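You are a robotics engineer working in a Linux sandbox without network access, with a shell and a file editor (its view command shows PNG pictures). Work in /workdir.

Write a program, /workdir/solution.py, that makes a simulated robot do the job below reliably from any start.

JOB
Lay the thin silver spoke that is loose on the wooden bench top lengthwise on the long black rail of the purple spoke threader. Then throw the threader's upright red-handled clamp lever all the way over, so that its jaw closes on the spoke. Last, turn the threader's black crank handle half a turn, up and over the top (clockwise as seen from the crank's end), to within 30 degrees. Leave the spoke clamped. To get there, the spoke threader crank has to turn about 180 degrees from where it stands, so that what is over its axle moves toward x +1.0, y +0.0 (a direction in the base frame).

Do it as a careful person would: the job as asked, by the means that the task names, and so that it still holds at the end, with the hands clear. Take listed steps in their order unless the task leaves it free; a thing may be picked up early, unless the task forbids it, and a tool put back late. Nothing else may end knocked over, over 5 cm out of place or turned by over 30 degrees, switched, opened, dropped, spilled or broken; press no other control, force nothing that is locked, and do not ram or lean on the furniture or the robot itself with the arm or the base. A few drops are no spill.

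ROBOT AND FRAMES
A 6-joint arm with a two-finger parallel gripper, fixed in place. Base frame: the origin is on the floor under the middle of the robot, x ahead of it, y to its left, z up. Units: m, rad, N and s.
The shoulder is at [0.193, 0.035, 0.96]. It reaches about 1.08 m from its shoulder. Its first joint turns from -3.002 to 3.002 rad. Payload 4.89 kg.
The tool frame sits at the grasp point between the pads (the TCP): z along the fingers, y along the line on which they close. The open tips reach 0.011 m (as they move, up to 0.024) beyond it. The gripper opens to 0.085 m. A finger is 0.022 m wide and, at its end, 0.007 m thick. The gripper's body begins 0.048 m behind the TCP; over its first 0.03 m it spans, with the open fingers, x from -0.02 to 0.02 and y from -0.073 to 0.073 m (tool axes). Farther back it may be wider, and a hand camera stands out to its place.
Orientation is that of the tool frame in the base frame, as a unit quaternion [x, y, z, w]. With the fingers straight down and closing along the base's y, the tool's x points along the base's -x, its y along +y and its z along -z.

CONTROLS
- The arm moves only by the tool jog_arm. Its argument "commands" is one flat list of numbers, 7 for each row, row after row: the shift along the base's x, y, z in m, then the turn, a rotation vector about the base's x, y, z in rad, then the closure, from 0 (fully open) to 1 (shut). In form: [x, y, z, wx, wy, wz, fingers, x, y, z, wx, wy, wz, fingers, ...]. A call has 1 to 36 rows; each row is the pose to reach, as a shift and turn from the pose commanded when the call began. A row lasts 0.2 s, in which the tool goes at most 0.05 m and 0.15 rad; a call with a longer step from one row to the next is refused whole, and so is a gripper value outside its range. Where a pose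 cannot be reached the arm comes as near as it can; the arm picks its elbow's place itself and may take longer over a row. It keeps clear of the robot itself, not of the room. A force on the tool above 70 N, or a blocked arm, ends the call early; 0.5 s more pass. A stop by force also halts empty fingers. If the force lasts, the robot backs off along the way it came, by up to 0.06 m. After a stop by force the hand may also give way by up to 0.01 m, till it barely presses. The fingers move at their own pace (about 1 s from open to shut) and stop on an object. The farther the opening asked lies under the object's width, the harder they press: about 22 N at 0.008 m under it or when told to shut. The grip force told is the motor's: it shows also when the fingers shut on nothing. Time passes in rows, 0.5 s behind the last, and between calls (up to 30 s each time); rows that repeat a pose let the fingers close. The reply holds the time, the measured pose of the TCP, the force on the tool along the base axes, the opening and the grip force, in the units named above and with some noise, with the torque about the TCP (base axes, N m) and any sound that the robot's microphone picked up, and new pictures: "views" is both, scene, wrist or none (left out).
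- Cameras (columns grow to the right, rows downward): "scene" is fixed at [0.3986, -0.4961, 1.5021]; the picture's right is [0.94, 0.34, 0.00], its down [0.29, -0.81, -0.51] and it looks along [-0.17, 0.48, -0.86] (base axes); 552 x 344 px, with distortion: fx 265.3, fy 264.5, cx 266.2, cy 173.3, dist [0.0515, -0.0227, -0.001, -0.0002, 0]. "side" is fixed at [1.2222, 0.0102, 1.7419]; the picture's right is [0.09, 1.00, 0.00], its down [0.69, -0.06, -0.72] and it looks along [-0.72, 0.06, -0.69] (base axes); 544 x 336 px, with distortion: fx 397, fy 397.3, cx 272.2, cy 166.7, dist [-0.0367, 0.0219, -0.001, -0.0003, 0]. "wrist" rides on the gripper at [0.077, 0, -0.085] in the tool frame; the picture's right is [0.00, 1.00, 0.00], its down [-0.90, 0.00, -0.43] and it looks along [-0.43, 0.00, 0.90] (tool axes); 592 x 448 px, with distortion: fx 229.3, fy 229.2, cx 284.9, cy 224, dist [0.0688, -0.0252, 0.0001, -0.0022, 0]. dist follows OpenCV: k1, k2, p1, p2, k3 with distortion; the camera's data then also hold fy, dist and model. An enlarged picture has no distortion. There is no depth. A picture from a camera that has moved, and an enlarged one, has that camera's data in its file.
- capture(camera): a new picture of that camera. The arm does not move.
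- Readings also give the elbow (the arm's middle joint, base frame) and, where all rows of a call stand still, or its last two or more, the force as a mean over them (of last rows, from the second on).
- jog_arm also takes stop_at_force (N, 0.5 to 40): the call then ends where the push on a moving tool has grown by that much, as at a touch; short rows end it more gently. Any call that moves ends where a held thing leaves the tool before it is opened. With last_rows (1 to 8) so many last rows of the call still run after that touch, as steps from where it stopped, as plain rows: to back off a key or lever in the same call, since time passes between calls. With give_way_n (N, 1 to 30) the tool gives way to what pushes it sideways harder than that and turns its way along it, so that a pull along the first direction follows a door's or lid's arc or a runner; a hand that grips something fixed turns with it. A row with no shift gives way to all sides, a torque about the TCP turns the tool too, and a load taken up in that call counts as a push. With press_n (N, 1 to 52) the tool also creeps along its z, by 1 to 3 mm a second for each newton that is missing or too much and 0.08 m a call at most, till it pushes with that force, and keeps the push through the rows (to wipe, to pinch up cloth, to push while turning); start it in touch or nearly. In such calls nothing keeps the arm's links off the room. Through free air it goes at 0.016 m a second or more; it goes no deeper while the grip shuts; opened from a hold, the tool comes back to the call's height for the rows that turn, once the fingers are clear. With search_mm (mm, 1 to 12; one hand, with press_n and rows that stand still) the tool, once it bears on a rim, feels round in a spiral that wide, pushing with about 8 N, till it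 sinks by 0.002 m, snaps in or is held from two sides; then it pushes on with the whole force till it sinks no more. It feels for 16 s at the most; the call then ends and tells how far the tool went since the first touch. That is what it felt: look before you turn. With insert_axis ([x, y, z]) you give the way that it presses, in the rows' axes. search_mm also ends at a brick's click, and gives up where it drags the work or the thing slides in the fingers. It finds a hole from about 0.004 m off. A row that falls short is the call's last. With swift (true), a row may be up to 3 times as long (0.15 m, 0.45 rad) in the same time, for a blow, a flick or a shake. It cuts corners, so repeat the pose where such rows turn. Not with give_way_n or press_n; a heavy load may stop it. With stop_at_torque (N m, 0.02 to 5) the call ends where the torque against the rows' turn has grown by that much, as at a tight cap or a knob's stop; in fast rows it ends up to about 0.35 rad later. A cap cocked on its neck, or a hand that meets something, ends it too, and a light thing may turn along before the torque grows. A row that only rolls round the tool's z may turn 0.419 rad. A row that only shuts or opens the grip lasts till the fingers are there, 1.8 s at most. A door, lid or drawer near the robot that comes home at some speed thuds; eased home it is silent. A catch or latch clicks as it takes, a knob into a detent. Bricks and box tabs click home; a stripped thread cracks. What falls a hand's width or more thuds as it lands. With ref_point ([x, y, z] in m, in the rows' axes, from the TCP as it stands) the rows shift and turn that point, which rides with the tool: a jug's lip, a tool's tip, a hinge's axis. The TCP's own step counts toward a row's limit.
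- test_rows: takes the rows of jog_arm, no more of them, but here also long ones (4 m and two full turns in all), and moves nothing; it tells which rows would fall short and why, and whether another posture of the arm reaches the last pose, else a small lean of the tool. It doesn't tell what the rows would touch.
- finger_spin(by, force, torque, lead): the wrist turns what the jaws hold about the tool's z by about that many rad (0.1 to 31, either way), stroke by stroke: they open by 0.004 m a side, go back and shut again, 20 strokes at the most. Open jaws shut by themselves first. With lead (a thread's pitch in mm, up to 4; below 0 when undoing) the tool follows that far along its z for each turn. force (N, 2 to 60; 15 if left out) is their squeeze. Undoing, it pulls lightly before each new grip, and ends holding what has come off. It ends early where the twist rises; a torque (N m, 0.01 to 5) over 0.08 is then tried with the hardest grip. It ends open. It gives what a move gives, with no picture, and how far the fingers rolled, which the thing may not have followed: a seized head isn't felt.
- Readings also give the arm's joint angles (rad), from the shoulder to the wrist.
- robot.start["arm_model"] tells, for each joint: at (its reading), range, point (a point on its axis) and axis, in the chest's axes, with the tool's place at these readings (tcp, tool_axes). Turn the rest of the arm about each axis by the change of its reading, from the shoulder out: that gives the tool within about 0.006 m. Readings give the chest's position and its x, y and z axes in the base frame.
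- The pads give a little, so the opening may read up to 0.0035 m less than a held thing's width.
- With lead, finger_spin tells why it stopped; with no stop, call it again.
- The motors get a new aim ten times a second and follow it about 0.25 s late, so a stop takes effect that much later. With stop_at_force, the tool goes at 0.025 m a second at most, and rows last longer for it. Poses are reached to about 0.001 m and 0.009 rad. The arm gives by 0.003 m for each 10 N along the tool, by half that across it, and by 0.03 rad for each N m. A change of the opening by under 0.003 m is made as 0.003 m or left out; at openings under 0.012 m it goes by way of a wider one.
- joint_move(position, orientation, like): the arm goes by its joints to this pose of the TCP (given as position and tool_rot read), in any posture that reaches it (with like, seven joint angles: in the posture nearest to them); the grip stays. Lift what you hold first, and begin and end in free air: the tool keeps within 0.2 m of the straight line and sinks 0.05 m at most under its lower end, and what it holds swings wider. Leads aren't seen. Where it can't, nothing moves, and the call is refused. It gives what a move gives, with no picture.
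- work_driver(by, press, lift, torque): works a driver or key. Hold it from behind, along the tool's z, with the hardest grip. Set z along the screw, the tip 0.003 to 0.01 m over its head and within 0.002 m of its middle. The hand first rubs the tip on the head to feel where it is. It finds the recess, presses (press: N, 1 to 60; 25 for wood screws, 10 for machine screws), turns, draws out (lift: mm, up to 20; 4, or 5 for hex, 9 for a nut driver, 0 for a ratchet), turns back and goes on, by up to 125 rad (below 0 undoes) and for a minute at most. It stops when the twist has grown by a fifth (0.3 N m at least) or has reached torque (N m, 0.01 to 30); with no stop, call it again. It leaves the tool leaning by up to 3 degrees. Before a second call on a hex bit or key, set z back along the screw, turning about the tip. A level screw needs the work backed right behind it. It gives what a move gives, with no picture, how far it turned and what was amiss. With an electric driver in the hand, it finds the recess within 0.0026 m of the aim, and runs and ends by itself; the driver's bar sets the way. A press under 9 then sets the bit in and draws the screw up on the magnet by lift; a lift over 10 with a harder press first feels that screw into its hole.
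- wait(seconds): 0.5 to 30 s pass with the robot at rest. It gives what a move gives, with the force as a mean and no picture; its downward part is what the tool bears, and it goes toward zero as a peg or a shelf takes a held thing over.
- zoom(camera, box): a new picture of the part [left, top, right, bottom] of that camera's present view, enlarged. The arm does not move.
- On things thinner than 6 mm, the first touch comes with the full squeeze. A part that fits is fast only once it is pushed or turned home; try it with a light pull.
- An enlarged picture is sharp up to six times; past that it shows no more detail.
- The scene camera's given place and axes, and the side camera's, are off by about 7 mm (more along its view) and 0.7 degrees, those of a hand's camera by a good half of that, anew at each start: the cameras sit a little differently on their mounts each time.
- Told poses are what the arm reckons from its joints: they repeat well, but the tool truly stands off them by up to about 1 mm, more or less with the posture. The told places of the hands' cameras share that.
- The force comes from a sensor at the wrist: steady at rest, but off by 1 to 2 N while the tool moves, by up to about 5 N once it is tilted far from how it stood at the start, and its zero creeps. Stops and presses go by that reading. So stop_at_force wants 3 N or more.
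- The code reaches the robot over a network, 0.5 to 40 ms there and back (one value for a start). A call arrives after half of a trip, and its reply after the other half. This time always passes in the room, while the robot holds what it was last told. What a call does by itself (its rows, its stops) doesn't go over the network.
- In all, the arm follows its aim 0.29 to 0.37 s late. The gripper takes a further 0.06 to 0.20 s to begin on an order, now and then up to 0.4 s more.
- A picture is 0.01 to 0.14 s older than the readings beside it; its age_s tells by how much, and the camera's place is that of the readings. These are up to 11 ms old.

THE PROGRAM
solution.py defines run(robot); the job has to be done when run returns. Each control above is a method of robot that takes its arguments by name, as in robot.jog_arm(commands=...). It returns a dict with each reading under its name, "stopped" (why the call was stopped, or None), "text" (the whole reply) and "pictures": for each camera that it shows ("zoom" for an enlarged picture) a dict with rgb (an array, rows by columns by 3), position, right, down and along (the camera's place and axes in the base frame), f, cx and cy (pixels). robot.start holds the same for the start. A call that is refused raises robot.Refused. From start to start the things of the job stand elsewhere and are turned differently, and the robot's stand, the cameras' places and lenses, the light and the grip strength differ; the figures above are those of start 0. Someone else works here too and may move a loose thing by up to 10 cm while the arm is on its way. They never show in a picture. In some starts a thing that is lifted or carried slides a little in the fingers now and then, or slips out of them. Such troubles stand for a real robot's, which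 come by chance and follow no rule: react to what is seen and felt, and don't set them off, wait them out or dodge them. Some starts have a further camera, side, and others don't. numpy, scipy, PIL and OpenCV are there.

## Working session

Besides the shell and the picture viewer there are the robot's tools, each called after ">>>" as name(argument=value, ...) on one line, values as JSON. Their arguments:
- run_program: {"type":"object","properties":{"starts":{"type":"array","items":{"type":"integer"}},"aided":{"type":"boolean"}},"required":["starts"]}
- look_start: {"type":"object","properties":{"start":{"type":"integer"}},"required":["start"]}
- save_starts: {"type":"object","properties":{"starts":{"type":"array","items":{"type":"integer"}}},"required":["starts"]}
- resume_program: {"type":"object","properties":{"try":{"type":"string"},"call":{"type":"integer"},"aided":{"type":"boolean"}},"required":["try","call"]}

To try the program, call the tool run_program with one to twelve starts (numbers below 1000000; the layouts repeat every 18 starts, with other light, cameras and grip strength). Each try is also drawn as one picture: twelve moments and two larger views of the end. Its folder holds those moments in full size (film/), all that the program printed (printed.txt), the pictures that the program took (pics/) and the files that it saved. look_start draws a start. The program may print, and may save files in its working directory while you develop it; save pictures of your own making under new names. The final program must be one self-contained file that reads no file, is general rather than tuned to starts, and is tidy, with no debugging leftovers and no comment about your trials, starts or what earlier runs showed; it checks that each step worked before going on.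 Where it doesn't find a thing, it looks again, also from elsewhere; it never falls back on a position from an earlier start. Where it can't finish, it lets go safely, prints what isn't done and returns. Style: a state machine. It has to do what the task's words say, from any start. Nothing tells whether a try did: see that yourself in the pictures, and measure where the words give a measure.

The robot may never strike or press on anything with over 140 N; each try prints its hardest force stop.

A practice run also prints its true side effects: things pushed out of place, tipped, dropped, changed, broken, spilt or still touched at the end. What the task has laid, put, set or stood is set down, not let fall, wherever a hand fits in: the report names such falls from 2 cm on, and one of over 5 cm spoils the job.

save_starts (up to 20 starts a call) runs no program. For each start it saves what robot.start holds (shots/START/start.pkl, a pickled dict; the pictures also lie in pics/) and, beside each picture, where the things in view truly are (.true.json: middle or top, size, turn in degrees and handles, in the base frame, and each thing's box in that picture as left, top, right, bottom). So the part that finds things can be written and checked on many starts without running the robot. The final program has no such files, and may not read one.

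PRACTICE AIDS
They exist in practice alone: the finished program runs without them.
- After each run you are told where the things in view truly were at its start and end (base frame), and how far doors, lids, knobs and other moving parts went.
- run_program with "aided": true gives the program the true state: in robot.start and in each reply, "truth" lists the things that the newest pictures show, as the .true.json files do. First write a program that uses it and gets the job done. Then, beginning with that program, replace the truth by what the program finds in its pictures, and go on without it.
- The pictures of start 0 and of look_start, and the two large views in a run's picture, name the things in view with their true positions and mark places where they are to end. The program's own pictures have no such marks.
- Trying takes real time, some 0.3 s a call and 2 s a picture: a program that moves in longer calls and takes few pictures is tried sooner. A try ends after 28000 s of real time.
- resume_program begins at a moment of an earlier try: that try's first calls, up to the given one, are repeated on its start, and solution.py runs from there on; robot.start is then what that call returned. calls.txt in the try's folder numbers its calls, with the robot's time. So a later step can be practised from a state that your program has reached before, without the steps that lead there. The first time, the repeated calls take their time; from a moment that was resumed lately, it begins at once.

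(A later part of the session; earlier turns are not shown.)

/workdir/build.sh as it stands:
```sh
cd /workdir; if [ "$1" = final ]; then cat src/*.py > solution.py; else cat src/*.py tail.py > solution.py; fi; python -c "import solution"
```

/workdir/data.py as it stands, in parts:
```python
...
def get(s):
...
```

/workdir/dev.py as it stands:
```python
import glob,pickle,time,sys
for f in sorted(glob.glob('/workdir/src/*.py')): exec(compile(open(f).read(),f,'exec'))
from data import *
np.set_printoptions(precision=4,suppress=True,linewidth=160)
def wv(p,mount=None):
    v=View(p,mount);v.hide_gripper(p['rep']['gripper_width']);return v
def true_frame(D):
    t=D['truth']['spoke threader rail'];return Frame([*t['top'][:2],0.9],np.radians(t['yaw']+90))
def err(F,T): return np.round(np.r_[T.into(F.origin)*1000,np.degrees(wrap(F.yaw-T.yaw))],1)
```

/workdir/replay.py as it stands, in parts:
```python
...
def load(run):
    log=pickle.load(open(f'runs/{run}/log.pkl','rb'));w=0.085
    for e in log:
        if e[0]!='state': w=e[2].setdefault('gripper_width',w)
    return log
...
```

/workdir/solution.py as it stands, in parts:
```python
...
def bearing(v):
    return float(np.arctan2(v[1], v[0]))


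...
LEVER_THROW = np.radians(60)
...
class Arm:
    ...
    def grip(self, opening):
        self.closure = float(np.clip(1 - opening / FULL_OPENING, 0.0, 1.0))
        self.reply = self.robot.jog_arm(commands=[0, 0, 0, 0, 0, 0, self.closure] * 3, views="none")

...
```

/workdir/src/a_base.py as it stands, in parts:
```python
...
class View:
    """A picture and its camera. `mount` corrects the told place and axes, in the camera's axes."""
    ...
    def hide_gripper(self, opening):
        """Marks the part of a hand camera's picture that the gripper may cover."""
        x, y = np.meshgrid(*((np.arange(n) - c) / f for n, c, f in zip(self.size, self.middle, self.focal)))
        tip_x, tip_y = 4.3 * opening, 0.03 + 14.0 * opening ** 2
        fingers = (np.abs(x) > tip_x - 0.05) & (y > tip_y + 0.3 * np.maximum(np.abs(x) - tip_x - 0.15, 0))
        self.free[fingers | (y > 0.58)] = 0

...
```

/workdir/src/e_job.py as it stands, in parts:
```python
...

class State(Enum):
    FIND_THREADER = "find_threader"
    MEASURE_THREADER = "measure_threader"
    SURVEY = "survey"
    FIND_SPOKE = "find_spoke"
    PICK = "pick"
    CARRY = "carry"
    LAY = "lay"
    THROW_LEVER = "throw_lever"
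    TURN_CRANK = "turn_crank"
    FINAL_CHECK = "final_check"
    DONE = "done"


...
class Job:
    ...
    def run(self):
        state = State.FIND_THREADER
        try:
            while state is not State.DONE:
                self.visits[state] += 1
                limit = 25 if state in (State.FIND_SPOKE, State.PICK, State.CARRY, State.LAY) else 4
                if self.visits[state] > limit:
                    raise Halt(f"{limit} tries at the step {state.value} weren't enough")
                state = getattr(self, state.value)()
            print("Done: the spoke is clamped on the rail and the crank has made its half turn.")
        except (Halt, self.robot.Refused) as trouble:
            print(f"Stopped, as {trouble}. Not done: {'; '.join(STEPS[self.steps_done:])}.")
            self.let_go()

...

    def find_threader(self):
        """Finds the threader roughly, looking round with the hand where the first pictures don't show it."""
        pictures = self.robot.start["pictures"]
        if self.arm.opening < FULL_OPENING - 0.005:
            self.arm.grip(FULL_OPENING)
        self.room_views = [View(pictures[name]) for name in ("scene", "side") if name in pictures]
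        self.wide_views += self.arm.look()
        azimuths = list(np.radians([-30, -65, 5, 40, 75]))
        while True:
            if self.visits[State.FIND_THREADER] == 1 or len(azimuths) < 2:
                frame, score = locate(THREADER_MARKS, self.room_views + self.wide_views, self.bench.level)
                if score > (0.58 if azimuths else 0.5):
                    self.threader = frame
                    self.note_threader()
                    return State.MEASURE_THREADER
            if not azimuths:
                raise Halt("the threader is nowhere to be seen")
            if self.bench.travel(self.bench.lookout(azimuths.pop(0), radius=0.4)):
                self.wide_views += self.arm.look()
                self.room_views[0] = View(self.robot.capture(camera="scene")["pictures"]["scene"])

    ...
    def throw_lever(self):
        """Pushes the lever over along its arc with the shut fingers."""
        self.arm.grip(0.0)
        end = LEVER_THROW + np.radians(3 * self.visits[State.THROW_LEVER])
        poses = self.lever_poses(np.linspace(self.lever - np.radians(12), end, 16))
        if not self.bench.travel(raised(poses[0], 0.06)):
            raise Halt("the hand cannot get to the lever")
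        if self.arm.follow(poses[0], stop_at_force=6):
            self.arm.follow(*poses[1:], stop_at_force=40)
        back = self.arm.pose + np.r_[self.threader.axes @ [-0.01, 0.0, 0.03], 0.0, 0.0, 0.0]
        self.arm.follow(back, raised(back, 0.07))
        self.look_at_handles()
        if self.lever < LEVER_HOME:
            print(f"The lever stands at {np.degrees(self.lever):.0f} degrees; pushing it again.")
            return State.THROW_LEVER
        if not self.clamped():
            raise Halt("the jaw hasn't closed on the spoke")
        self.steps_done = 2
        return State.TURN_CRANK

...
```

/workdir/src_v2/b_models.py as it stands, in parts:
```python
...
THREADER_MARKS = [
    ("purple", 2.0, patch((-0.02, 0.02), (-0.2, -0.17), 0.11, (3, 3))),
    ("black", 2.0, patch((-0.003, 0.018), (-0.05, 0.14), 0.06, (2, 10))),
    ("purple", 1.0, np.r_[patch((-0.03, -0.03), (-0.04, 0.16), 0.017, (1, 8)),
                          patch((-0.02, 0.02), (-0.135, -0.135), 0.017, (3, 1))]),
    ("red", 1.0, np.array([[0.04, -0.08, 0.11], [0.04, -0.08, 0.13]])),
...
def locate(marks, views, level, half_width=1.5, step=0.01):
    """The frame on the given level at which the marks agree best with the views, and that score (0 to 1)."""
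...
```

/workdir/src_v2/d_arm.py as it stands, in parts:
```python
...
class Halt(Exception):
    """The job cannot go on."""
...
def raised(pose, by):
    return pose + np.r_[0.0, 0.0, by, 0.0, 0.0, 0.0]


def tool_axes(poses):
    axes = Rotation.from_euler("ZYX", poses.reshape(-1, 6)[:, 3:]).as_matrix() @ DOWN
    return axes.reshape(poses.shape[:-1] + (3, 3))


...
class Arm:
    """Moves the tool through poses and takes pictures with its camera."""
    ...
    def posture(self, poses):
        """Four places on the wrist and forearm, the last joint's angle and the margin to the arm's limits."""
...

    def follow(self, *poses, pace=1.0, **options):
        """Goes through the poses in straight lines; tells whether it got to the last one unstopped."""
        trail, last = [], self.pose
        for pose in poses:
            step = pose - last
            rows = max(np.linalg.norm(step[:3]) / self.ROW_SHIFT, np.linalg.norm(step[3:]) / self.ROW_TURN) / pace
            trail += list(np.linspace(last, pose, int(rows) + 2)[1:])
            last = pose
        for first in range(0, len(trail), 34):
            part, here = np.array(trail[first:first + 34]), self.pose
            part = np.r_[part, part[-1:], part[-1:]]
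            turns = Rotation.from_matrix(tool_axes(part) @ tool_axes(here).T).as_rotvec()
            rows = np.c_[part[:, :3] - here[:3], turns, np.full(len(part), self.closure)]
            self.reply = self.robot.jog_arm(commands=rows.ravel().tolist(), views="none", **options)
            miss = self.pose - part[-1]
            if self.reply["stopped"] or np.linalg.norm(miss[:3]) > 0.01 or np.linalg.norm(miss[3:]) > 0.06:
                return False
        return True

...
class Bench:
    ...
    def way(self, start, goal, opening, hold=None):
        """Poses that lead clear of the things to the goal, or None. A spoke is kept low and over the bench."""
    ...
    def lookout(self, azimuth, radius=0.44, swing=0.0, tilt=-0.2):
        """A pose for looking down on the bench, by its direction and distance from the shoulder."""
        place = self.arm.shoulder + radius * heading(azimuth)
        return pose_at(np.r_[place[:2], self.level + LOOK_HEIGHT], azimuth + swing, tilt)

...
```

```bash
cd /workdir && python - <<'E'
import pickle, numpy as np, glob
from scipy.spatial.transform import Rotation
np.set_printoptions(precision=3, suppress=True, linewidth=170)
log=pickle.load(open('runs/018_start2023/log.pkl','rb'))
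DOWN=np.diag([-1.,1,-1])
for i,(n,kw,r) in enumerate(log):
    if n=='state': print(i,'STATE',kw['name'],kw['next'],kw['thr'])
    elif n in('jog_arm','start'):
        e=Rotation.from_matrix(Rotation.from_quat(r['tool_rot']).as_matrix()@DOWN).as_euler('ZYX')
        print(i,n,len(kw.get('commands',[]))//7,r['position'],e,r['joint angles'],r['elbow'])
print(log[0][2]['arm_model'])
print(log[0][2]['chest position'],log[0][2]['chest axes'])
print(log[3][2]['text'])
for p in sorted(glob.glob('shots/*/start.pkl'))+sorted(glob.glob('runs/014*/log.pkl'))+sorted(glob.glob('runs/011*/log.pkl')):
    r=pickle.load(open(p,'rb'))
    if isinstance(r,list): r=r[0][2]
    print(p,r['position'],r['joint angles'])
E
```

```text
0 start 0 [-0.0861, -0.5537, 1.2007] [ 0.     0.    -0.002] [-2.065, 0.866, 0.0, 0.148, 4.157, -1.569, 1.077] [-0.0871, -0.2879, 1.236]
2 STATE find_threader measure_threader (array([ 0.38, -0.46,  0.9 ]), -0.7330382858376184)
3 jog_arm 36 [-0.112, -0.5343, 1.2086] [2.213 0.001 0.002] [-2.122, 0.796, 0.0, 0.26, 4.199, -1.571, -1.196] [-0.093, -0.2621, 1.2581]
4 jog_arm 36 [0.1109, -0.5201, 1.1575] [-0.944  0.001  0.002] [-1.733, 0.546, 0.0, 0.829, 4.515, -1.569, 2.353] [0.0309, -0.2189, 1.3229]
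5 jog_arm 36 [0.012, -0.5018, 1.1441] [ 2.096  0.002 -0.004] [-1.937, 0.482, 0.0, 0.962, 4.585, -1.567, -0.892] [-0.004, -0.1869, 1.3361]
6 jog_arm 34 [0.3191, -0.5219, 1.1899] [-0.666 -0.001 -0.004] [-1.342, 0.939, 0.0, 0.031, 4.117, -1.573, 2.466] [0.1451, -0.332, 1.211]
7 jog_arm 36 [0.2864, -0.5231, 1.2067] [ 1.402 -0.002 -0.004] [-1.401, 0.895, 0.0, 0.07, 4.107, -1.567, 0.339] [0.1229, -0.326, 1.2259]
8 jog_arm 36 [0.2156, -0.5184, 1.2249] [-1.61   0.003 -0.003] [-1.527, 0.726, 0.0, 0.344, 4.206, -1.574, -3.06] [0.079, -0.2809, 1.278]
9 jog_arm 36 [0.2879, -0.5131, 1.2196] [ 1.165 -0.002 -0.004] [-1.395, 0.901, 0.0, 0.021, 4.061, -1.567, 0.583] [0.1249, -0.3269, 1.224]
10 jog_arm 36 [0.3077, -0.5111, 1.2106] [-1.862 -0.006  0.001] [-1.356, 0.897, 0.0, 0.052, 4.096, -1.573, -2.637] [0.1371, -0.3231, 1.2251]
11 jog_arm 36 [0.3138, -0.5101, 1.2088] [-2.077 -0.005  0.001] [-1.346, 0.916, 0.0, 0.019, 4.082, -1.574, -2.41] [0.142, -0.3269, 1.2189]
{'at': [-2.06542, 0.86551, 0.0, 0.14783, 4.1565, -1.56957, 1.07634], 'range': [[-2.96706, 2.96706], [-1.65806, 1.95477], [0.0, 0.0], [0.03491, 2.86234], [-1.15192, 4.76475], [-2.96706, 2.96706], [-3.05433, 3.05433]], 'point': [[0.06, 0.0, 0.0], [0.1815, -0.0655, 0.0], [0.1815, -0.0655, 0.0], [-0.0874, -0.2881, 0.2755], [-0.2453, -0.5809, 0.4829], [-0.1335, -0.6412, 0.4829], [-0.086, -0.5534, 0.3828]], 'axis': [[0.0, 0.0, 1.0], [0.8802, -0.4746, 0.0], [0.0, 0.0, 0.0], [0.8802, -0.4746, 0.0], [-0.8802, 0.4746, 0.0], [-0.4746, -0.8802, 0.0016], [0.0003, -0.002, -1.0]], 'slides': [False, False, False, False, False, False, False], 'tcp': [-0.086, -0.5537, 0.2407], 'tool_axes': [[-1.0, 0.0, -0.0003], [0.0, 1.0, -0.002], [0.0003, -0.002, -1.0]]}
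[0.0001, 0.0, 0.96] [[1.0, -0.0002, 0.0], [0.0002, 1.0, 0.0], [0.0, 0.0, 1.0]]
time: 5.1
position: [-0.112, -0.5343, 1.2086]
tool_rot: [0.894, -0.448, 0.0, 0.001]
ft_force: [-0.3, -0.5, -0.2]
ft_torque: [0.08, -0.06, -0.01]
gripper_width: 0.0853
grasp_force: 0.2
joint angles: [-2.122, 0.796, 0.0, 0.26, 4.199, -1.571, -1.196]
elbow: [-0.093, -0.2621, 1.2581]
out of reach, approached as far as the arm can: row 19 (row 19: the arm would meet the robot's body; short by 0.001 m and 0.052 rad)
joints allow a turn about the tool's z of: [4.189, -1.745]
chest position: [0.0001, 0.0, 0.96]
chest axes: [[1.0, 0.0, 0.0], [0.0, 1.0, 0.0], [0.0, 0.0, 1.0]]
shots/0/start.pkl [0.311, -0.4272, 1.2232] [-1.314, -0.016, 0.0, 1.381, 1.365, 1.571, -1.314]
shots/10/start.pkl [0.309, -0.3798, 1.2955] [-1.29, -0.063, 0.0, 1.232, 1.169, 1.571, -1.29]
shots/11/start.pkl [0.22, -0.4201, 1.2385] [-1.51, -0.119, 0.0, 1.435, 1.316, 1.571, -1.51]
shots/12/start.pkl [0.3996, 0.1902, 1.2586] [0.159, -0.25, 0.0, 1.485, 1.237, 1.571, 0.159]
shots/13/start.pkl [0.4549, -0.1349, 1.2275] [-0.656, -0.204, 0.0, 1.534, 1.332, 1.573, -0.656]
shots/14/start.pkl [0.3855, 0.0438, 1.3195] [-0.288, -0.33, 0.0, 1.367, 1.035, 1.569, -0.284]
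shots/15/start.pkl [0.285, -0.379, 1.3257] [-1.344, -0.061, 0.0, 1.145, 1.084, 1.571, -1.346]
shots/17/start.pkl [0.326, -0.2105, 1.2889] [-1.075, -0.339, 0.0, 1.461, 1.122, 1.571, -1.077]
shots/3/start.pkl [0.343, -0.3275, 1.302] [-1.173, -0.108, 0.0, 1.253, 1.147, 1.571, -1.173]
shots/4/start.pkl [0.4578, -0.1251, 1.2676] [-0.632, -0.178, 0.0, 1.407, 1.232, 1.571, -0.632]
shots/5/start.pkl [0.4609, 0.1129, 1.2819] [-0.054, -0.166, 0.0, 1.358, 1.194, 1.571, -0.052]
shots/6/start.pkl [0.3258, -0.2112, 1.3057] [-1.079, -0.319, 0.0, 1.401, 1.08, 1.571, -1.079]
shots/7/start.pkl [0.112, -0.461, 1.1998] [-1.752, -0.103, 0.0, 1.522, 1.419, 1.571, -1.752]
shots/8/start.pkl [0.386, -0.0423, 1.2978] [-0.548, -0.354, 0.0, 1.445, 1.091, 1.571, -0.548]
shots/9/start.pkl [0.1973, -0.3341, 1.2711] [-1.56, -0.305, 0.0, 1.491, 1.185, 1.571, -1.562]
runs/014_start36/log.pkl [0.3203, -0.3492, 1.3236] [-1.243, -0.077, 0.0, 1.166, 1.089, 1.571, -1.243]
runs/014_start39/log.pkl [0.3336, 0.1981, 1.2688] [0.218, -0.361, 0.0, 1.531, 1.168, 1.571, 0.218]
runs/014_start40/log.pkl [0.5112, -0.2291, 1.2337] [-0.738, 0.016, 0.0, 1.321, 1.337, 1.571, -0.738]
runs/014_start41/log.pkl [0.4386, -0.3487, 1.223] [-1.009, 0.031, 0.0, 1.333, 1.365, 1.571, -1.009]
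runs/014_start42/log.pkl [0.2835, -0.3598, 1.2707] [-1.337, -0.157, 0.0, 1.382, 1.223, 1.571, -1.337]
runs/014_start43/log.pkl [0.162, -0.4463, 1.2507] [-1.642, -0.093, 0.0, 1.381, 1.29, 1.571, -1.642]
runs/014_start44/log.pkl [0.3868, -0.0268, 1.2962] [-0.503, -0.358, 0.0, 1.45, 1.094, 1.571, -0.503]
runs/014_start47/log.pkl [0.3499, -0.3854, 1.2899] [-1.208, 0.0, 0.0, 1.187, 1.187, 1.571, -1.208]
runs/011_start0/log.pkl [0.311, -0.4272, 1.2232] [-1.314, -0.016, 0.0, 1.381, 1.365, 1.571, -1.314]
runs/011_start10/log.pkl [0.309, -0.3798, 1.2955] [-1.29, -0.063, 0.0, 1.232, 1.169, 1.571, -1.29]
runs/011_start13/log.pkl [0.4549, -0.1349, 1.2275] [-0.656, -0.204, 0.0, 1.534, 1.332, 1.573, -0.656]
runs/011_start14/log.pkl [0.3855, 0.0438, 1.3195] [-0.288, -0.33, 0.0, 1.367, 1.035, 1.569, -0.284]
runs/011_start15/log.pkl [0.285, -0.379, 1.3257] [-1.344, -0.061, 0.0, 1.145, 1.084, 1.571, -1.346]
runs/011_start17/log.pkl [0.326, -0.2105, 1.2889] [-1.075, -0.339, 0.0, 1.461, 1.122, 1.571, -1.077]
runs/011_start6/log.pkl [0.3258, -0.2112, 1.3057] [-1.079, -0.319, 0.0, 1.401, 1.08, 1.571, -1.079]
runs/011_start7/log.pkl [0.112, -0.461, 1.1998] [-1.752, -0.103, 0.0, 1.522, 1.419, 1.571, -1.752]
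```

>>> save_starts(starts=[3607,3625,3643,3661,3679,3697,3715,3733,3751,3769,3611,3629,3647,3665,3683,3701,3719,3737,3755,3773])

```text
shots/3607: start.pkl, pics/000_scene.true.json, pics/000_wrist.true.json, pics/000_side.true.json
shots/3625: start.pkl, pics/000_scene.true.json, pics/000_wrist.true.json, pics/000_side.true.json
shots/3643: start.pkl, pics/000_scene.true.json, pics/000_wrist.true.json, pics/000_side.true.json
shots/3661: start.pkl, pics/000_scene.true.json, pics/000_wrist.true.json, pics/000_side.true.json
shots/3679: start.pkl, pics/000_scene.true.json, pics/000_wrist.true.json, pics/000_side.true.json
shots/3697: start.pkl, pics/000_scene.true.json, pics/000_wrist.true.json, pics/000_side.true.json
shots/3715: start.pkl, pics/000_scene.true.json, pics/000_wrist.true.json, pics/000_side.true.json
shots/3733: start.pkl, pics/000_scene.true.json, pics/000_wrist.true.json, pics/000_side.true.json
shots/3751: start.pkl, pics/000_scene.true.json, pics/000_wrist.true.json, pics/000_side.true.json
shots/3769: start.pkl, pics/000_scene.true.json, pics/000_wrist.true.json, pics/000_side.true.json
shots/3611: start.pkl, pics/000_scene.true.json, pics/000_wrist.true.json, pics/000_side.true.json
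shots/3629: start.pkl, pics/000_scene.true.json, pics/000_wrist.true.json, pics/000_side.true.json
shots/3647: start.pkl, pics/000_scene.true.json, pics/000_wrist.true.json, pics/000_side.true.json
shots/3665: start.pkl, pics/000_scene.true.json, pics/000_wrist.true.json, pics/000_side.true.json
shots/3683: start.pkl, pics/000_scene.true.json, pics/000_wrist.true.json, pics/000_side.true.json
shots/3701: start.pkl, pics/000_scene.true.json, pics/000_wrist.true.json, pics/000_side.true.json
shots/3719: start.pkl, pics/000_scene.true.json, pics/000_wrist.true.json, pics/000_side.true.json
shots/3737: start.pkl, pics/000_scene.true.json, pics/000_wrist.true.json, pics/000_side.true.json
shots/3755: start.pkl, pics/000_scene.true.json, pics/000_wrist.true.json, pics/000_side.true.json
shots/3773: start.pkl, pics/000_scene.true.json, pics/000_wrist.true.json, pics/000_side.true.json
```

>>> save_starts(starts=[3608,3626,3644,3662,3680,3698,3716,3600,3603,3604,3605,3606,3609,3610,3612,3613,3614,3615,3617,3618])

```text
shots/3608: start.pkl, pics/000_scene.true.json, pics/000_wrist.true.json, pics/000_side.true.json
shots/3626: start.pkl, pics/000_scene.true.json, pics/000_wrist.true.json, pics/000_side.true.json
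shots/3644: start.pkl, pics/000_scene.true.json, pics/000_wrist.true.json, pics/000_side.true.json
shots/3662: start.pkl, pics/000_scene.true.json, pics/000_wrist.true.json, pics/000_side.true.json
shots/3680: start.pkl, pics/000_scene.true.json, pics/000_wrist.true.json, pics/000_side.true.json
shots/3698: start.pkl, pics/000_scene.true.json, pics/000_wrist.true.json, pics/000_side.true.json
shots/3716: start.pkl, pics/000_scene.true.json, pics/000_wrist.true.json, pics/000_side.true.json
shots/3600: start.pkl, pics/000_scene.true.json, pics/000_wrist.true.json, pics/000_side.true.json
shots/3603: start.pkl, pics/000_scene.true.json, pics/000_wrist.true.json, pics/000_side.true.json
shots/3604: start.pkl, pics/000_scene.true.json, pics/000_wrist.true.json, pics/000_side.true.json
shots/3605: start.pkl, pics/000_scene.true.json, pics/000_wrist.true.json, pics/000_side.true.json
shots/3606: start.pkl, pics/000_scene.true.json, pics/000_wrist.true.json, pics/000_side.true.json
shots/3609: start.pkl, pics/000_scene.true.json, pics/000_wrist.true.json, pics/000_side.true.json
shots/3610: start.pkl, pics/000_scene.true.json, pics/000_wrist.true.json, pics/000_side.true.json
shots/3612: start.pkl, pics/000_scene.true.json, pics/000_wrist.true.json, pics/000_side.true.json
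shots/3613: start.pkl, pics/000_scene.true.json, pics/000_wrist.true.json, pics/000_side.true.json
shots/3614: start.pkl, pics/000_scene.true.json, pics/000_wrist.true.json, pics/000_side.true.json
shots/3615: start.pkl, pics/000_scene.true.json, pics/000_wrist.true.json, pics/000_side.true.json
shots/3617: start.pkl, pics/000_scene.true.json, pics/000_wrist.true.json, pics/000_side.true.json
shots/3618: start.pkl, pics/000_scene.true.json, pics/000_wrist.true.json, pics/000_side.true.json
```

```bash
cd /workdir && cat > t24.py <<'E'
from dev import *
import json,os
for p in sorted(glob.glob('shots/3[0-9][0-9][0-9]/start.pkl'),key=lambda p:(int(p.split('/')[1])%18,p)):
    s=int(p.split('/')[1]); r=pickle.load(open(p,'rb'))
    T={}
    for f in glob.glob(f'shots/{s}/pics/*.true.json'):
        d=json.load(open(f)); 
        for t in (d if isinstance(d,list) else d.get('things',d.get('truth',[]))): T[t['name']]=t
    views=[View(r['pictures'][n]) for n in ('scene','side','wrist') if n in r['pictures']]
    views[-1].hide_gripper(0.085)
    F,sc=locate(THREADER_MARKS,views,0.9)
    e=err(F,true_frame({'truth':T})) if 'spoke threader rail' in T else None
    print(s,s%18,np.round(r['position'],2).tolist(),np.round(r['joint angles'],2).tolist(),len(views),round(sc,2),e)
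E
python t24.py
```

```text
3600 0 [0.41, -0.34, 1.25] [-1.05, -0.01, 0.0, 1.29, 1.28, 1.57, -1.05] 3 0.76 [0. 0. 0. 0.]
3618 0 [0.33, -0.32, 1.28] [-1.2, -0.15, 0.0, 1.34, 1.19, 1.57, -1.19] 3 0.81 [-10.   0.   0.   0.]
3603 3 [0.32, -0.35, 1.24] [-1.23, -0.15, 0.0, 1.45, 1.3, 1.57, -1.23] 3 0.78 [0. 0. 0. 0.]
3604 4 [0.32, 0.22, 1.3] [0.3, -0.32, 0.0, 1.41, 1.09, 1.57, 0.3] 3 0.72 [0. 0. 0. 0.]
3605 5 [0.41, -0.23, 1.27] [-0.91, -0.16, 0.0, 1.39, 1.23, 1.57, -0.91] 3 0.79 [ 0.  0.  0. -3.]
3606 6 [0.3, -0.24, 1.3] [-1.19, -0.32, 0.0, 1.41, 1.09, 1.57, -1.19] 3 0.76 [0. 0. 0. 0.]
3607 7 [-0.04, -0.54, 1.2] [-2.0, 0.11, 0.0, 1.31, 1.42, 1.57, -2.0] 3 0.69 [  0.7 -13.4   0.   -3. ]
3625 7 [0.47, -0.07, 1.28] [-0.49, -0.18, 0.0, 1.38, 1.21, 1.57, -0.49] 3 0.82 [-6.4 -6.4  0.   0. ]
3643 7 [0.27, -0.39, 1.23] [-1.38, -0.14, 0.0, 1.49, 1.35, 1.57, -1.38] 3 0.7 [ 7.8 -6.4  0.   0. ]
3661 7 [0.2, -0.43, 1.2] [-1.56, -0.13, 0.0, 1.55, 1.42, 1.57, -1.56] 3 0.7 [0.7 0.7 0.  0. ]
3679 7 [0.34, -0.18, 1.32] [-0.98, -0.32, 0.0, 1.37, 1.05, 1.57, -0.98] 3 0.73 [ 7.8 -6.4  0.   0. ]
3697 7 [0.25, -0.3, 1.27] [-1.38, -0.33, 0.0, 1.5, 1.18, 1.57, -1.38] 3 0.79 [0.7 0.7 0.  0. ]
3715 7 [0.4, -0.35, 1.28] [-1.07, -0.0, 0.0, 1.23, 1.22, 1.57, -1.07] 3 0.81 [-6.4 -6.4  0.   0. ]
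3733 7 [0.05, -0.47, 1.2] [-1.88, -0.08, 0.0, 1.5, 1.42, 1.57, -1.88] 3 0.77 [0.7 0.7 0.  0. ]
3751 7 [0.48, -0.28, 1.23] [-0.86, 0.02, 0.0, 1.32, 1.34, 1.57, -0.86] 3 0.79 [ 7.8 -6.4  0.   0. ]
3769 7 [0.31, -0.32, 1.27] [-1.23, -0.2, 0.0, 1.41, 1.22, 1.57, -1.23] 3 0.78 [0.7 0.7 0.  0. ]
3608 8 [0.2, -0.43, 1.22] [-1.55, -0.12, 0.0, 1.48, 1.36, 1.57, -1.55] 3 0.76 [-10.   0.   0.   0.]
3626 8 [0.18, -0.53, 1.26] [-1.6, 0.13, 0.0, 1.12, 1.25, 1.57, -1.6] 3 0.78 [0. 0. 0. 0.]
3644 8 [0.15, -0.47, 1.2] [-1.66, -0.05, 0.0, 1.48, 1.42, 1.57, -1.66] 3 0.74 [0. 0. 0. 0.]
3662 8 [0.47, 0.01, 1.24] [-0.32, -0.22, 0.0, 1.52, 1.3, 1.57, -0.32] 3 0.81 [0. 0. 0. 0.]
3680 8 [0.34, -0.33, 1.24] [-1.19, -0.16, 0.0, 1.48, 1.32, 1.57, -1.19] 3 0.77 [0. 0. 0. 0.]
3698 8 [0.37, -0.32, 1.3] [-1.1, -0.07, 0.0, 1.23, 1.16, 1.57, -1.1] 3 0.74 [  0. -10.   0.  -3.]
3716 8 [0.36, -0.14, 1.32] [-0.85, -0.32, 0.0, 1.35, 1.03, 1.57, -0.85] 3 0.8 [-10.   0.   0.   0.]
3609 9 [0.5, -0.03, 1.24] [-0.39, -0.14, 0.0, 1.45, 1.31, 1.57, -0.39] 3 0.81 [  0. -10.   0.   0.]
3610 10 [0.47, -0.03, 1.28] [-0.4, -0.18, 0.0, 1.38, 1.21, 1.57, -0.4] 3 0.77 [0. 0. 0. 0.]
3611 11 [0.2, -0.43, 1.31] [-1.56, -0.05, 0.0, 1.17, 1.12, 1.57, -1.56] 3 0.75 [-5.7  0.   0.   0. ]
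3629 11 [0.33, -0.2, 1.3] [-1.04, -0.33, 0.0, 1.42, 1.09, 1.57, -1.04] 3 0.75 [ 1.4 -7.1  0.   0. ]
3647 11 [0.31, -0.23, 1.33] [-1.15, -0.29, 0.0, 1.32, 1.03, 1.57, -1.15] 3 0.74 [-4.9  0.7  0.   0. ]
3665 11 [-0.01, -0.47, 1.24] [-2.0, -0.05, 0.0, 1.38, 1.33, 1.57, -2.0] 3 0.73 [9.2 0.7 0.  0. ]
3683 11 [0.35, -0.32, 1.23] [-1.14, -0.17, 0.0, 1.49, 1.33, 1.57, -1.14] 3 0.79 [1.4 7.1 0.  0. ]
3701 11 [0.17, -0.44, 1.2] [-1.63, -0.12, 0.0, 1.54, 1.42, 1.57, -1.63] 3 0.8 [-5.7  0.   0.   0. ]
3719 11 [0.26, -0.39, 1.25] [-1.4, -0.13, 0.0, 1.42, 1.3, 1.57, -1.4] 3 0.79 [-4.9  0.7  0.   0. ]
3737 11 [0.18, -0.44, 1.23] [-1.61, -0.11, 0.0, 1.45, 1.34, 1.57, -1.61] 3 0.83 [ 2.1 -6.4  0.   0. ]
3755 11 [0.06, -0.43, 1.2] [-1.88, -0.19, 0.0, 1.6, 1.4, 1.57, -1.88] 3 0.73 [9.2 0.7 0.  0. ]
3773 11 [0.02, -0.47, 1.2] [-1.93, -0.08, 0.0, 1.5, 1.42, 1.57, -1.93] 3 0.71 [-12.   -6.4   0.    0. ]
3612 12 [0.22, -0.32, 1.3] [-1.48, -0.29, 0.0, 1.4, 1.12, 1.57, -1.48] 3 0.77 [0. 0. 0. 0.]
3613 13 [0.39, 0.02, 1.29] [-0.35, -0.36, 0.0, 1.47, 1.1, 1.57, -0.35] 3 0.79 [-10. -10.   0.   0.]
3614 14 [0.3, -0.38, 1.25] [-1.31, -0.12, 0.0, 1.41, 1.29, 1.57, -1.31] 3 0.78 [0. 0. 0. 0.]
3615 15 [0.48, -0.09, 1.25] [-0.53, -0.16, 0.0, 1.44, 1.28, 1.57, -0.53] 3 0.82 [-10.   0.   0.   0.]
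3617 17 [0.36, -0.27, 1.29] [-1.06, -0.18, 0.0, 1.34, 1.16, 1.57, -1.06] 3 0.82 [-10.   0.   0.   0.]
```

```bash
cd /workdir && cat edit.py && python - <<'E'
def sub(p,old,new):
    s=open(p).read(); assert s.count(old)==1,(p,old,s.count(old)); open(p,'w').write(s.replace(old,new))
sub('src/d_arm.py','''    def follow(self, *poses, pace=1.0, **options):
''','''    def at_ease(self):
        """Whether the arm stands within its limits, and in the one posture that `posture` describes."""
        _, roll, margin = self.posture(self.pose)
        *_, wrist, last = self.reply["joint angles"]
        return margin > 0 and wrist > 0 and abs(last - roll) < 0.2

    def regroup(self, pose):
        """Goes by the joints to a pose in that posture; tells whether there was a way."""
        roll = float(self.posture(pose)[1])
        try:
            self.reply = self.robot.joint_move(
                position=pose[:3].tolist(), orientation=Rotation.from_matrix(tool_axes(pose)).as_quat().tolist(),
                like=[roll + float(pose[3]), 0.0, 0.0, 1.2, 1.2, np.pi / 2, roll])
        except self.robot.Refused:
            return False
        return True

    def follow(self, *poses, pace=1.0, **options):
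''')
sub('src/e_job.py','''class State(Enum):
''','''class State(Enum):
    READY_ARM = "ready_arm"
''')
sub('src/e_job.py','''        state = State.FIND_THREADER
        try:''','''        state = State.READY_ARM
        try:''')
sub('src/e_job.py','''    def find_threader(self):
''','''    def ready_arm(self):
        """Takes an arm that is cramped, or in another posture, to a place high in free air nearby."""
        if self.arm.at_ease():
            return State.FIND_THREADER
        outward = bearing(self.arm.pose[:3] - self.arm.shoulder)
        for limit, rise, radius in itertools.product(np.radians([70, 45, 20]), (0.1, 0.2, 0.0), (0.44, 0.52)):
            pose = self.bench.lookout(np.clip(outward, -limit, limit), radius, tilt=0.0)
            if self.arm.regroup(raised(pose, rise)):
                return State.READY_ARM
        raise Halt("the arm cannot get into its working posture")

    def find_threader(self):
''')
E
cat > hook_b.py <<'E'
def hook(job, spy):
    m = job.measure_threader
    def once():
        n = m()
        print('measure ->', n, spy.log[-1][0], job.arm.reply['joint angles'], job.arm.reply['time'])
        for e in spy.log:
            if e[0] == 'joint_move': print('JM', e[1]['position'], e[2]['joint angles'], e[2]['time'], e[2]['stopped'])
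        raise Halt("test")
    job.measure_threader = once
E
sh build.sh && cat hook_b.py >> solution.py
```

```text
def sub(path, old, new, count=1):
    s=open(path).read()
    assert s.count(old)>=1, (path, old)
    if count==1: assert s.count(old)==1,(path,old,s.count(old))
    open(path,'w').write(s.replace(old,new))
def swap(path, start, end, new):
    """replace from the text `start` up to (not including) the text `end`"""
    s=open(path).read()
    a=s.index(start); b=s.index(end,a+len(start))
    open(path,'w').write(s[:a]+new+s[b:])
```

>>> run_program(starts=[2023,3607,3665,3755], aided=true)

```text
start 2023: the program ran to its end; ended at 17 s after 14 calls; force stops 0; side effects: spoke clamp was not taken as far as it goes; picture: runs/021_start2023/film.png
truly, at the start (base frame, m): blank spoke middle [0.837, -0.255, 0.902], turned -4.0 degrees; spoke threader rail top [0.389, -0.46, 0.96], turned -135.0 degrees; spoke clamp lever middle [0.361, -0.545, 1.002], turned to 0.0 degrees (shut 0.0, open 60.0); spoke threader crank middle [0.181, -0.609, 0.985], turned to 90.0 degrees (shut 0.0, open 360.0); thread rolling die middle [0.29, -0.579, 0.962], turned to 90.0 degrees (shut 0.0, open 360.0)
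truly, at the end (base frame, m): blank spoke middle [0.837, -0.255, 0.902], turned -4.0 degrees; spoke threader rail top [0.389, -0.46, 0.96], turned -135.0 degrees; spoke clamp lever middle [0.361, -0.545, 1.002], turned to 0.0 degrees (shut 0.0, open 60.0); spoke threader crank middle [0.181, -0.609, 0.985], turned to 90.0 degrees (shut 0.0, open 360.0); spoke clamp jaw middle [0.312, -0.496, 0.965], slid to 0.0 (shut 0.0, open 0.034); thread rolling die middle [0.29, -0.579, 0.962], turned to 90.0 degrees (shut 0.0, open 360.0); rag middle [0.589, -0.515, 0.903], its own corners [[0.588, -0.612, 0.906], [0.687, -0.516, 0.905], [0.591, -0.416, 0.903], [0.491, -0.513, 0.904]], 100% lying open; spoke carton middle [0.566, -0.778, 1.05], turned -129.0 degrees; spoke carton middle [0.619, -0.725, 1.05], turned -132.0 degrees; spoke carton middle [0.512, -0.831, 1.05], turned -126.0 degrees; spoke carton middle [0.672, -0.672, 1.05], turned -135.0 degrees
truly, parts that move: spoke clamp lever turns from 0 (shut) to 60 (open) degrees: 0 at the start, 0 to 0 on the way, 0 at the end; spoke threader crank turns from 0 (shut) to 360 (open) degrees: 90 at the start, 90 to 90 on the way, 90 at the end; thread rolling die turns from 0 (shut) to 360 (open) degrees: 90 at the start, 90 to 90 on the way, 90 at the end; spoke clamp jaw slides from 0 (shut) to 34 (open) mm: 0 at the start, 0 to 0 on the way, 0 at the end
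measure -> State.SURVEY zoom [-1.347, 0.202, 0.0, 1.353, 1.546, 1.569, -2.133] 17.0
JM [0.23795047332934782, -0.4886521628084323, 1.36] [-1.484, 0.194, 0.0, 0.766, 0.96, 1.569, -0.265] 5.0 None
Stopped, as test. Not done: laying the spoke on the rail; closing the clamp on the spoke; turning the crank half a turn.

start 3607: the program ran to its end; ended at 14 s after 12 calls; force stops 0; side effects: spoke clamp was not taken as far as it goes; picture: runs/021_start3607/film.png
truly, at the start (base frame, m): blank spoke middle [0.837, -0.255, 0.902], turned -4.0 degrees; spoke threader rail top [0.389, -0.46, 0.96], turned -135.0 degrees; spoke clamp lever middle [0.361, -0.545, 1.002], turned to 0.0 degrees (shut 0.0, open 60.0); spoke threader crank middle [0.181, -0.609, 0.985], turned to 90.0 degrees (shut 0.0, open 360.0); thread rolling die middle [0.29, -0.579, 0.962], turned to 90.0 degrees (shut 0.0, open 360.0); spoke clamp jaw middle [0.312, -0.496, 0.965], slid to 0.0 (shut 0.0, open 0.034)
truly, at the end (base frame, m): blank spoke middle [0.837, -0.255, 0.902], turned -4.0 degrees; spoke threader rail top [0.389, -0.46, 0.96], turned -135.0 degrees; spoke clamp lever middle [0.361, -0.545, 1.002], turned to 0.0 degrees (shut 0.0, open 60.0); spoke threader crank middle [0.181, -0.609, 0.985], turned to 90.0 degrees (shut 0.0, open 360.0); spoke clamp jaw middle [0.312, -0.496, 0.965], slid to 0.0 (shut 0.0, open 0.034); thread rolling die middle [0.29, -0.579, 0.962], turned to 90.0 degrees (shut 0.0, open 360.0); spoke carton middle [0.566, -0.778, 1.05], turned -129.0 degrees; rag middle [0.589, -0.515, 0.903], its own corners [[0.588, -0.612, 0.906], [0.687, -0.516, 0.905], [0.591, -0.416, 0.903], [0.491, -0.513, 0.904]], 100% lying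 open; spoke carton middle [0.512, -0.831, 1.05], turned -126.0 degrees; spoke carton middle [0.619, -0.725, 1.05], turned -132.0 degrees; spoke carton middle [0.672, -0.672, 1.05], turned -135.0 degrees
truly, parts that move: spoke clamp lever turns from 0 (shut) to 60 (open) degrees: 0 at the start, 0 to 0 on the way, 0 at the end; spoke threader crank turns from 0 (shut) to 360 (open) degrees: 90 at the start, 90 to 90 on the way, 90 at the end; thread rolling die turns from 0 (shut) to 360 (open) degrees: 90 at the start, 90 to 90 on the way, 90 at the end; spoke clamp jaw slides from 0 (shut) to 34 (open) mm: 0 at the start, 0 to 0 on the way, 0 at the end
measure -> State.SURVEY zoom [-1.37, 0.197, 0.0, 1.358, 1.557, 1.571, -2.103] 13.7
Stopped, as test. Not done: laying the spoke on the rail; closing the clamp on the spoke; turning the crank half a turn.

start 3665: the program ran to its end; ended at 14 s after 12 calls; force stops 0; side effects: spoke clamp was not taken as far as it goes; picture: runs/021_start3665/film.png
truly, at the start (base frame, m): blank spoke middle [0.742, -0.234, 0.902], turned -149.0 degrees; spoke threader rail top [0.353, -0.424, 0.96], turned -135.0 degrees; spoke clamp lever middle [0.325, -0.509, 1.002], turned to 0.0 degrees (shut 0.0, open 60.0); spoke threader crank middle [0.145, -0.574, 0.985], turned to 90.0 degrees (shut 0.0, open 360.0); thread rolling die middle [0.255, -0.543, 0.962], turned to 90.0 degrees (shut 0.0, open 360.0); spoke clamp jaw middle [0.277, -0.461, 0.965], slid to 0.0 (shut 0.0, open 0.034)
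truly, at the end (base frame, m): blank spoke middle [0.742, -0.234, 0.902], turned -149.0 degrees; spoke threader rail top [0.353, -0.424, 0.96], turned -135.0 degrees; spoke clamp lever middle [0.325, -0.509, 1.002], turned to 0.0 degrees (shut 0.0, open 60.0); spoke threader crank middle [0.145, -0.574, 0.985], turned to 90.0 degrees (shut 0.0, open 360.0); spoke clamp jaw middle [0.277, -0.461, 0.965], slid to 0.0 (shut 0.0, open 0.034); thread rolling die middle [0.255, -0.543, 0.962], turned to 90.0 degrees (shut 0.0, open 360.0); spoke carton middle [0.53, -0.743, 1.05], turned -129.0 degrees; rag middle [0.554, -0.479, 0.903], its own corners [[0.553, -0.577, 0.906], [0.651, -0.481, 0.905], [0.556, -0.381, 0.903], [0.456, -0.478, 0.904]], 100% lying open; spoke carton middle [0.583, -0.69, 1.05], turned -132.0 degrees; spoke carton middle [0.477, -0.796, 1.05], turned -126.0 degrees; spoke carton middle [0.636, -0.637, 1.05], turned -135.0 degrees
truly, parts that move: spoke clamp lever turns from 0 (shut) to 60 (open) degrees: 0 at the start, 0 to 0 on the way, 0 at the end; spoke threader crank turns from 0 (shut) to 360 (open) degrees: 90 at the start, 90 to 90 on the way, 90 at the end; thread rolling die turns from 0 (shut) to 360 (open) degrees: 90 at the start, 90 to 90 on the way, 90 at the end; spoke clamp jaw slides from 0 (shut) to 34 (open) mm: 0 at the start, 0 to 0 on the way, 0 at the end
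measure -> State.SURVEY zoom [-1.384, 0.103, 0.0, 1.47, 1.571, 1.574, -2.164] 13.9
Stopped, as test. Not done: laying the spoke on the rail; closing the clamp on the spoke; turning the crank half a turn.

start 3755: the program ran to its end; ended at 14 s after 12 calls; force stops 0; side effects: spoke clamp was not taken as far as it goes; picture: runs/021_start3755/film.png
truly, at the start (base frame, m): blank spoke middle [0.742, -0.234, 0.902], turned -149.0 degrees; spoke threader rail top [0.353, -0.424, 0.96], turned -135.0 degrees; spoke clamp lever middle [0.325, -0.509, 1.002], turned to 0.0 degrees (shut 0.0, open 60.0); spoke threader crank middle [0.145, -0.574, 0.985], turned to 90.0 degrees (shut 0.0, open 360.0); spoke clamp jaw middle [0.277, -0.461, 0.965], slid to 0.0 (shut 0.0, open 0.034)
truly, at the end (base frame, m): blank spoke middle [0.742, -0.234, 0.902], turned -149.0 degrees; spoke threader rail top [0.353, -0.424, 0.96], turned -135.0 degrees; spoke clamp lever middle [0.325, -0.509, 1.002], turned to 0.0 degrees (shut 0.0, open 60.0); spoke threader crank middle [0.145, -0.574, 0.985], turned to 90.0 degrees (shut 0.0, open 360.0); spoke clamp jaw middle [0.277, -0.461, 0.965], slid to 0.0 (shut 0.0, open 0.034); thread rolling die middle [0.255, -0.543, 0.962], turned to 90.0 degrees (shut 0.0, open 360.0); spoke carton middle [0.53, -0.743, 1.05], turned -129.0 degrees; rag middle [0.554, -0.479, 0.903], its own corners [[0.553, -0.577, 0.906], [0.651, -0.481, 0.905], [0.556, -0.381, 0.903], [0.456, -0.478, 0.904]], 100% lying open; spoke carton middle [0.583, -0.69, 1.05], turned -132.0 degrees; spoke carton middle [0.477, -0.796, 1.05], turned -126.0 degrees; spoke carton middle [0.636, -0.637, 1.05], turned -135.0 degrees
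truly, parts that move: spoke clamp lever turns from 0 (shut) to 60 (open) degrees: 0 at the start, 0 to 0 on the way, 0 at the end; spoke threader crank turns from 0 (shut) to 360 (open) degrees: 90 at the start, 90 to 90 on the way, 90 at the end; spoke clamp jaw slides from 0 (shut) to 34 (open) mm: 0 at the start, 0 to 0 on the way, 0 at the end; thread rolling die turns from 0 (shut) to 360 (open) degrees: 90 at the start, 90 to 90 on the way, 90 at the end
measure -> State.SURVEY zoom [-1.388, 0.101, 0.0, 1.47, 1.567, 1.569, -2.169] 13.9
Stopped, as test. Not done: laying the spoke on the rail; closing the clamp on the spoke; turning the crank half a turn.
```

>>> save_starts(starts=[5407,5425,5443,5461,5479,5497,5515,5533,5551,5569,5587,5605,5623,5641,5659,5677,5695,5713,5731,5749])

```text
shots/5407: start.pkl, pics/000_scene.true.json, pics/000_wrist.true.json, pics/000_side.true.json
shots/5425: start.pkl, pics/000_scene.true.json, pics/000_wrist.true.json, pics/000_side.true.json
shots/5443: start.pkl, pics/000_scene.true.json, pics/000_wrist.true.json, pics/000_side.true.json
shots/5461: start.pkl, pics/000_scene.true.json, pics/000_wrist.true.json, pics/000_side.true.json
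shots/5479: start.pkl, pics/000_scene.true.json, pics/000_wrist.true.json, pics/000_side.true.json
shots/5497: start.pkl, pics/000_scene.true.json, pics/000_wrist.true.json, pics/000_side.true.json
shots/5515: start.pkl, pics/000_scene.true.json, pics/000_wrist.true.json, pics/000_side.true.json
shots/5533: start.pkl, pics/000_scene.true.json, pics/000_wrist.true.json, pics/000_side.true.json
shots/5551: start.pkl, pics/000_scene.true.json, pics/000_wrist.true.json, pics/000_side.true.json
shots/5569: start.pkl, pics/000_scene.true.json, pics/000_wrist.true.json, pics/000_side.true.json
shots/5587: start.pkl, pics/000_scene.true.json, pics/000_wrist.true.json, pics/000_side.true.json
shots/5605: start.pkl, pics/000_scene.true.json, pics/000_wrist.true.json, pics/000_side.true.json
shots/5623: start.pkl, pics/000_scene.true.json, pics/000_wrist.true.json, pics/000_side.true.json
shots/5641: start.pkl, pics/000_scene.true.json, pics/000_wrist.true.json, pics/000_side.true.json
shots/5659: start.pkl, pics/000_scene.true.json, pics/000_wrist.true.json, pics/000_side.true.json
shots/5677: start.pkl, pics/000_scene.true.json, pics/000_wrist.true.json, pics/000_side.true.json
shots/5695: start.pkl, pics/000_scene.true.json, pics/000_wrist.true.json, pics/000_side.true.json
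shots/5713: start.pkl, pics/000_scene.true.json, pics/000_wrist.true.json, pics/000_side.true.json
shots/5731: start.pkl, pics/000_scene.true.json, pics/000_wrist.true.json, pics/000_side.true.json
shots/5749: start.pkl, pics/000_scene.true.json, pics/000_wrist.true.json, pics/000_side.true.json
```

>>> save_starts(starts=[5411,5429,5447,5465,5483,5501,5519,5537,5555,5573,5591,5609,5627,5645,5663,5681,5699,5717,5735,5753])

```text
shots/5411: start.pkl, pics/000_scene.true.json, pics/000_wrist.true.json, pics/000_side.true.json
shots/5429: start.pkl, pics/000_scene.true.json, pics/000_wrist.true.json, pics/000_side.true.json
shots/5447: start.pkl, pics/000_scene.true.json, pics/000_wrist.true.json, pics/000_side.true.json
shots/5465: start.pkl, pics/000_scene.true.json, pics/000_wrist.true.json, pics/000_side.true.json
shots/5483: start.pkl, pics/000_scene.true.json, pics/000_wrist.true.json, pics/000_side.true.json
shots/5501: start.pkl, pics/000_scene.true.json, pics/000_wrist.true.json, pics/000_side.true.json
shots/5519: start.pkl, pics/000_scene.true.json, pics/000_wrist.true.json, pics/000_side.true.json
shots/5537: start.pkl, pics/000_scene.true.json, pics/000_wrist.true.json, pics/000_side.true.json
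shots/5555: start.pkl, pics/000_scene.true.json, pics/000_wrist.true.json, pics/000_side.true.json
shots/5573: start.pkl, pics/000_scene.true.json, pics/000_wrist.true.json, pics/000_side.true.json
shots/5591: start.pkl, pics/000_scene.true.json, pics/000_wrist.true.json, pics/000_side.true.json
shots/5609: start.pkl, pics/000_scene.true.json, pics/000_wrist.true.json, pics/000_side.true.json
shots/5627: start.pkl, pics/000_scene.true.json, pics/000_wrist.true.json, pics/000_side.true.json
shots/5645: start.pkl, pics/000_scene.true.json, pics/000_wrist.true.json, pics/000_side.true.json
shots/5663: start.pkl, pics/000_scene.true.json, pics/000_wrist.true.json, pics/000_side.true.json
shots/5681: start.pkl, pics/000_scene.true.json, pics/000_wrist.true.json, pics/000_side.true.json
shots/5699: start.pkl, pics/000_scene.true.json, pics/000_wrist.true.json, pics/000_side.true.json
shots/5717: start.pkl, pics/000_scene.true.json, pics/000_wrist.true.json, pics/000_side.true.json
shots/5735: start.pkl, pics/000_scene.true.json, pics/000_wrist.true.json, pics/000_side.true.json
shots/5753: start.pkl, pics/000_scene.true.json, pics/000_wrist.true.json, pics/000_side.true.json
```

```bash
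cd /workdir
cat > t25.py <<'E'
from dev import *
import json,os
n=0;low=[]
for p in sorted(glob.glob('shots/*/start.pkl'),key=lambda p:(int(p.split('/')[1])%18,p)):
    s=int(p.split('/')[1]); r=pickle.load(open(p,'rb'))
    T={}
    for f in glob.glob(f'shots/{s}/pics/*.true.json'):
        d=json.load(open(f)); 
        for t in (d if isinstance(d,list) else d.get('things',d.get('truth',[]))): T[t['name']]=t
    if 'spoke threader rail' not in T: print(s,'no truth'); continue
    out=[]
    for names in (('scene','side','wrist'),('scene','wrist')):
        views=[View(r['pictures'][n]) for n in names if n in r['pictures']]
        views[-1].hide_gripper(0.085)
        F,sc=locate(THREADER_MARKS,views,0.9)
        out.append((round(sc,2),err(F,true_frame({'truth':T}))))
    class R: start=r
    ease=Arm(R).at_ease()
    n+=1
    if not ease or 'side' not in r['pictures'] or any(sc<0.6 or np.abs(e[:2]).max()>25 or abs(e[3])>7 for sc,e in out):
        print(s,s%18,ease,np.round(r['position'],2).tolist(),np.round(r['joint angles'],2).tolist(),list(r['pictures']),out)
print(n)
E
python t25.py
```

```text
5465 11 False [-0.09, -0.55, 1.2] [-2.07, 0.87, 0.0, 0.14, 4.15, -1.57, 1.07] ['scene', 'wrist', 'side'] [(0.82, array([ 2.1, -6.4,  0. ,  0. ])), (0.79, array([ 2.1, -6.4,  0. ,  0. ]))]
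95
```

```bash
cd /workdir && python - <<'E'
from edit import *
sub('src/e_job.py','''        """Pushes the lever over along its arc with the shut fingers."""
        self.arm.grip(0.0)
        end = LEVER_THROW + np.radians(3 * self.visits[State.THROW_LEVER])
''','''        """Pushes the lever over along its arc with the shut fingers; a repeated push goes farther and harder."""
        self.arm.grip(0.0)
        push = self.visits[State.THROW_LEVER]
        end = LEVER_THROW + np.radians(min(3 * push, 6))
''')
sub('src/e_job.py','''            self.arm.follow(*poses[1:], stop_at_force=40)
''','''            self.arm.follow(*poses[1:], **({"stop_at_force": 40} if push == 1 else {"pace": 0.1}))
''')
E
cat > hook_c.py <<'E'
def hook(job, spy):
    f = job.arm.follow
    def follow(*poses, **kw):
        if kw.get('stop_at_force') == 40:
            poses = poses[:7]
        r = f(*poses, **kw)
        if kw.get('stop_at_force') == 40 or kw.get('pace') == 0.1: print('push', r, job.arm.reply['ft_force'], job.arm.reply['stopped'])
        return r
    job.arm.follow = follow
E
sh build.sh && cat hook_c.py >> solution.py
```

```text
(no output)
```

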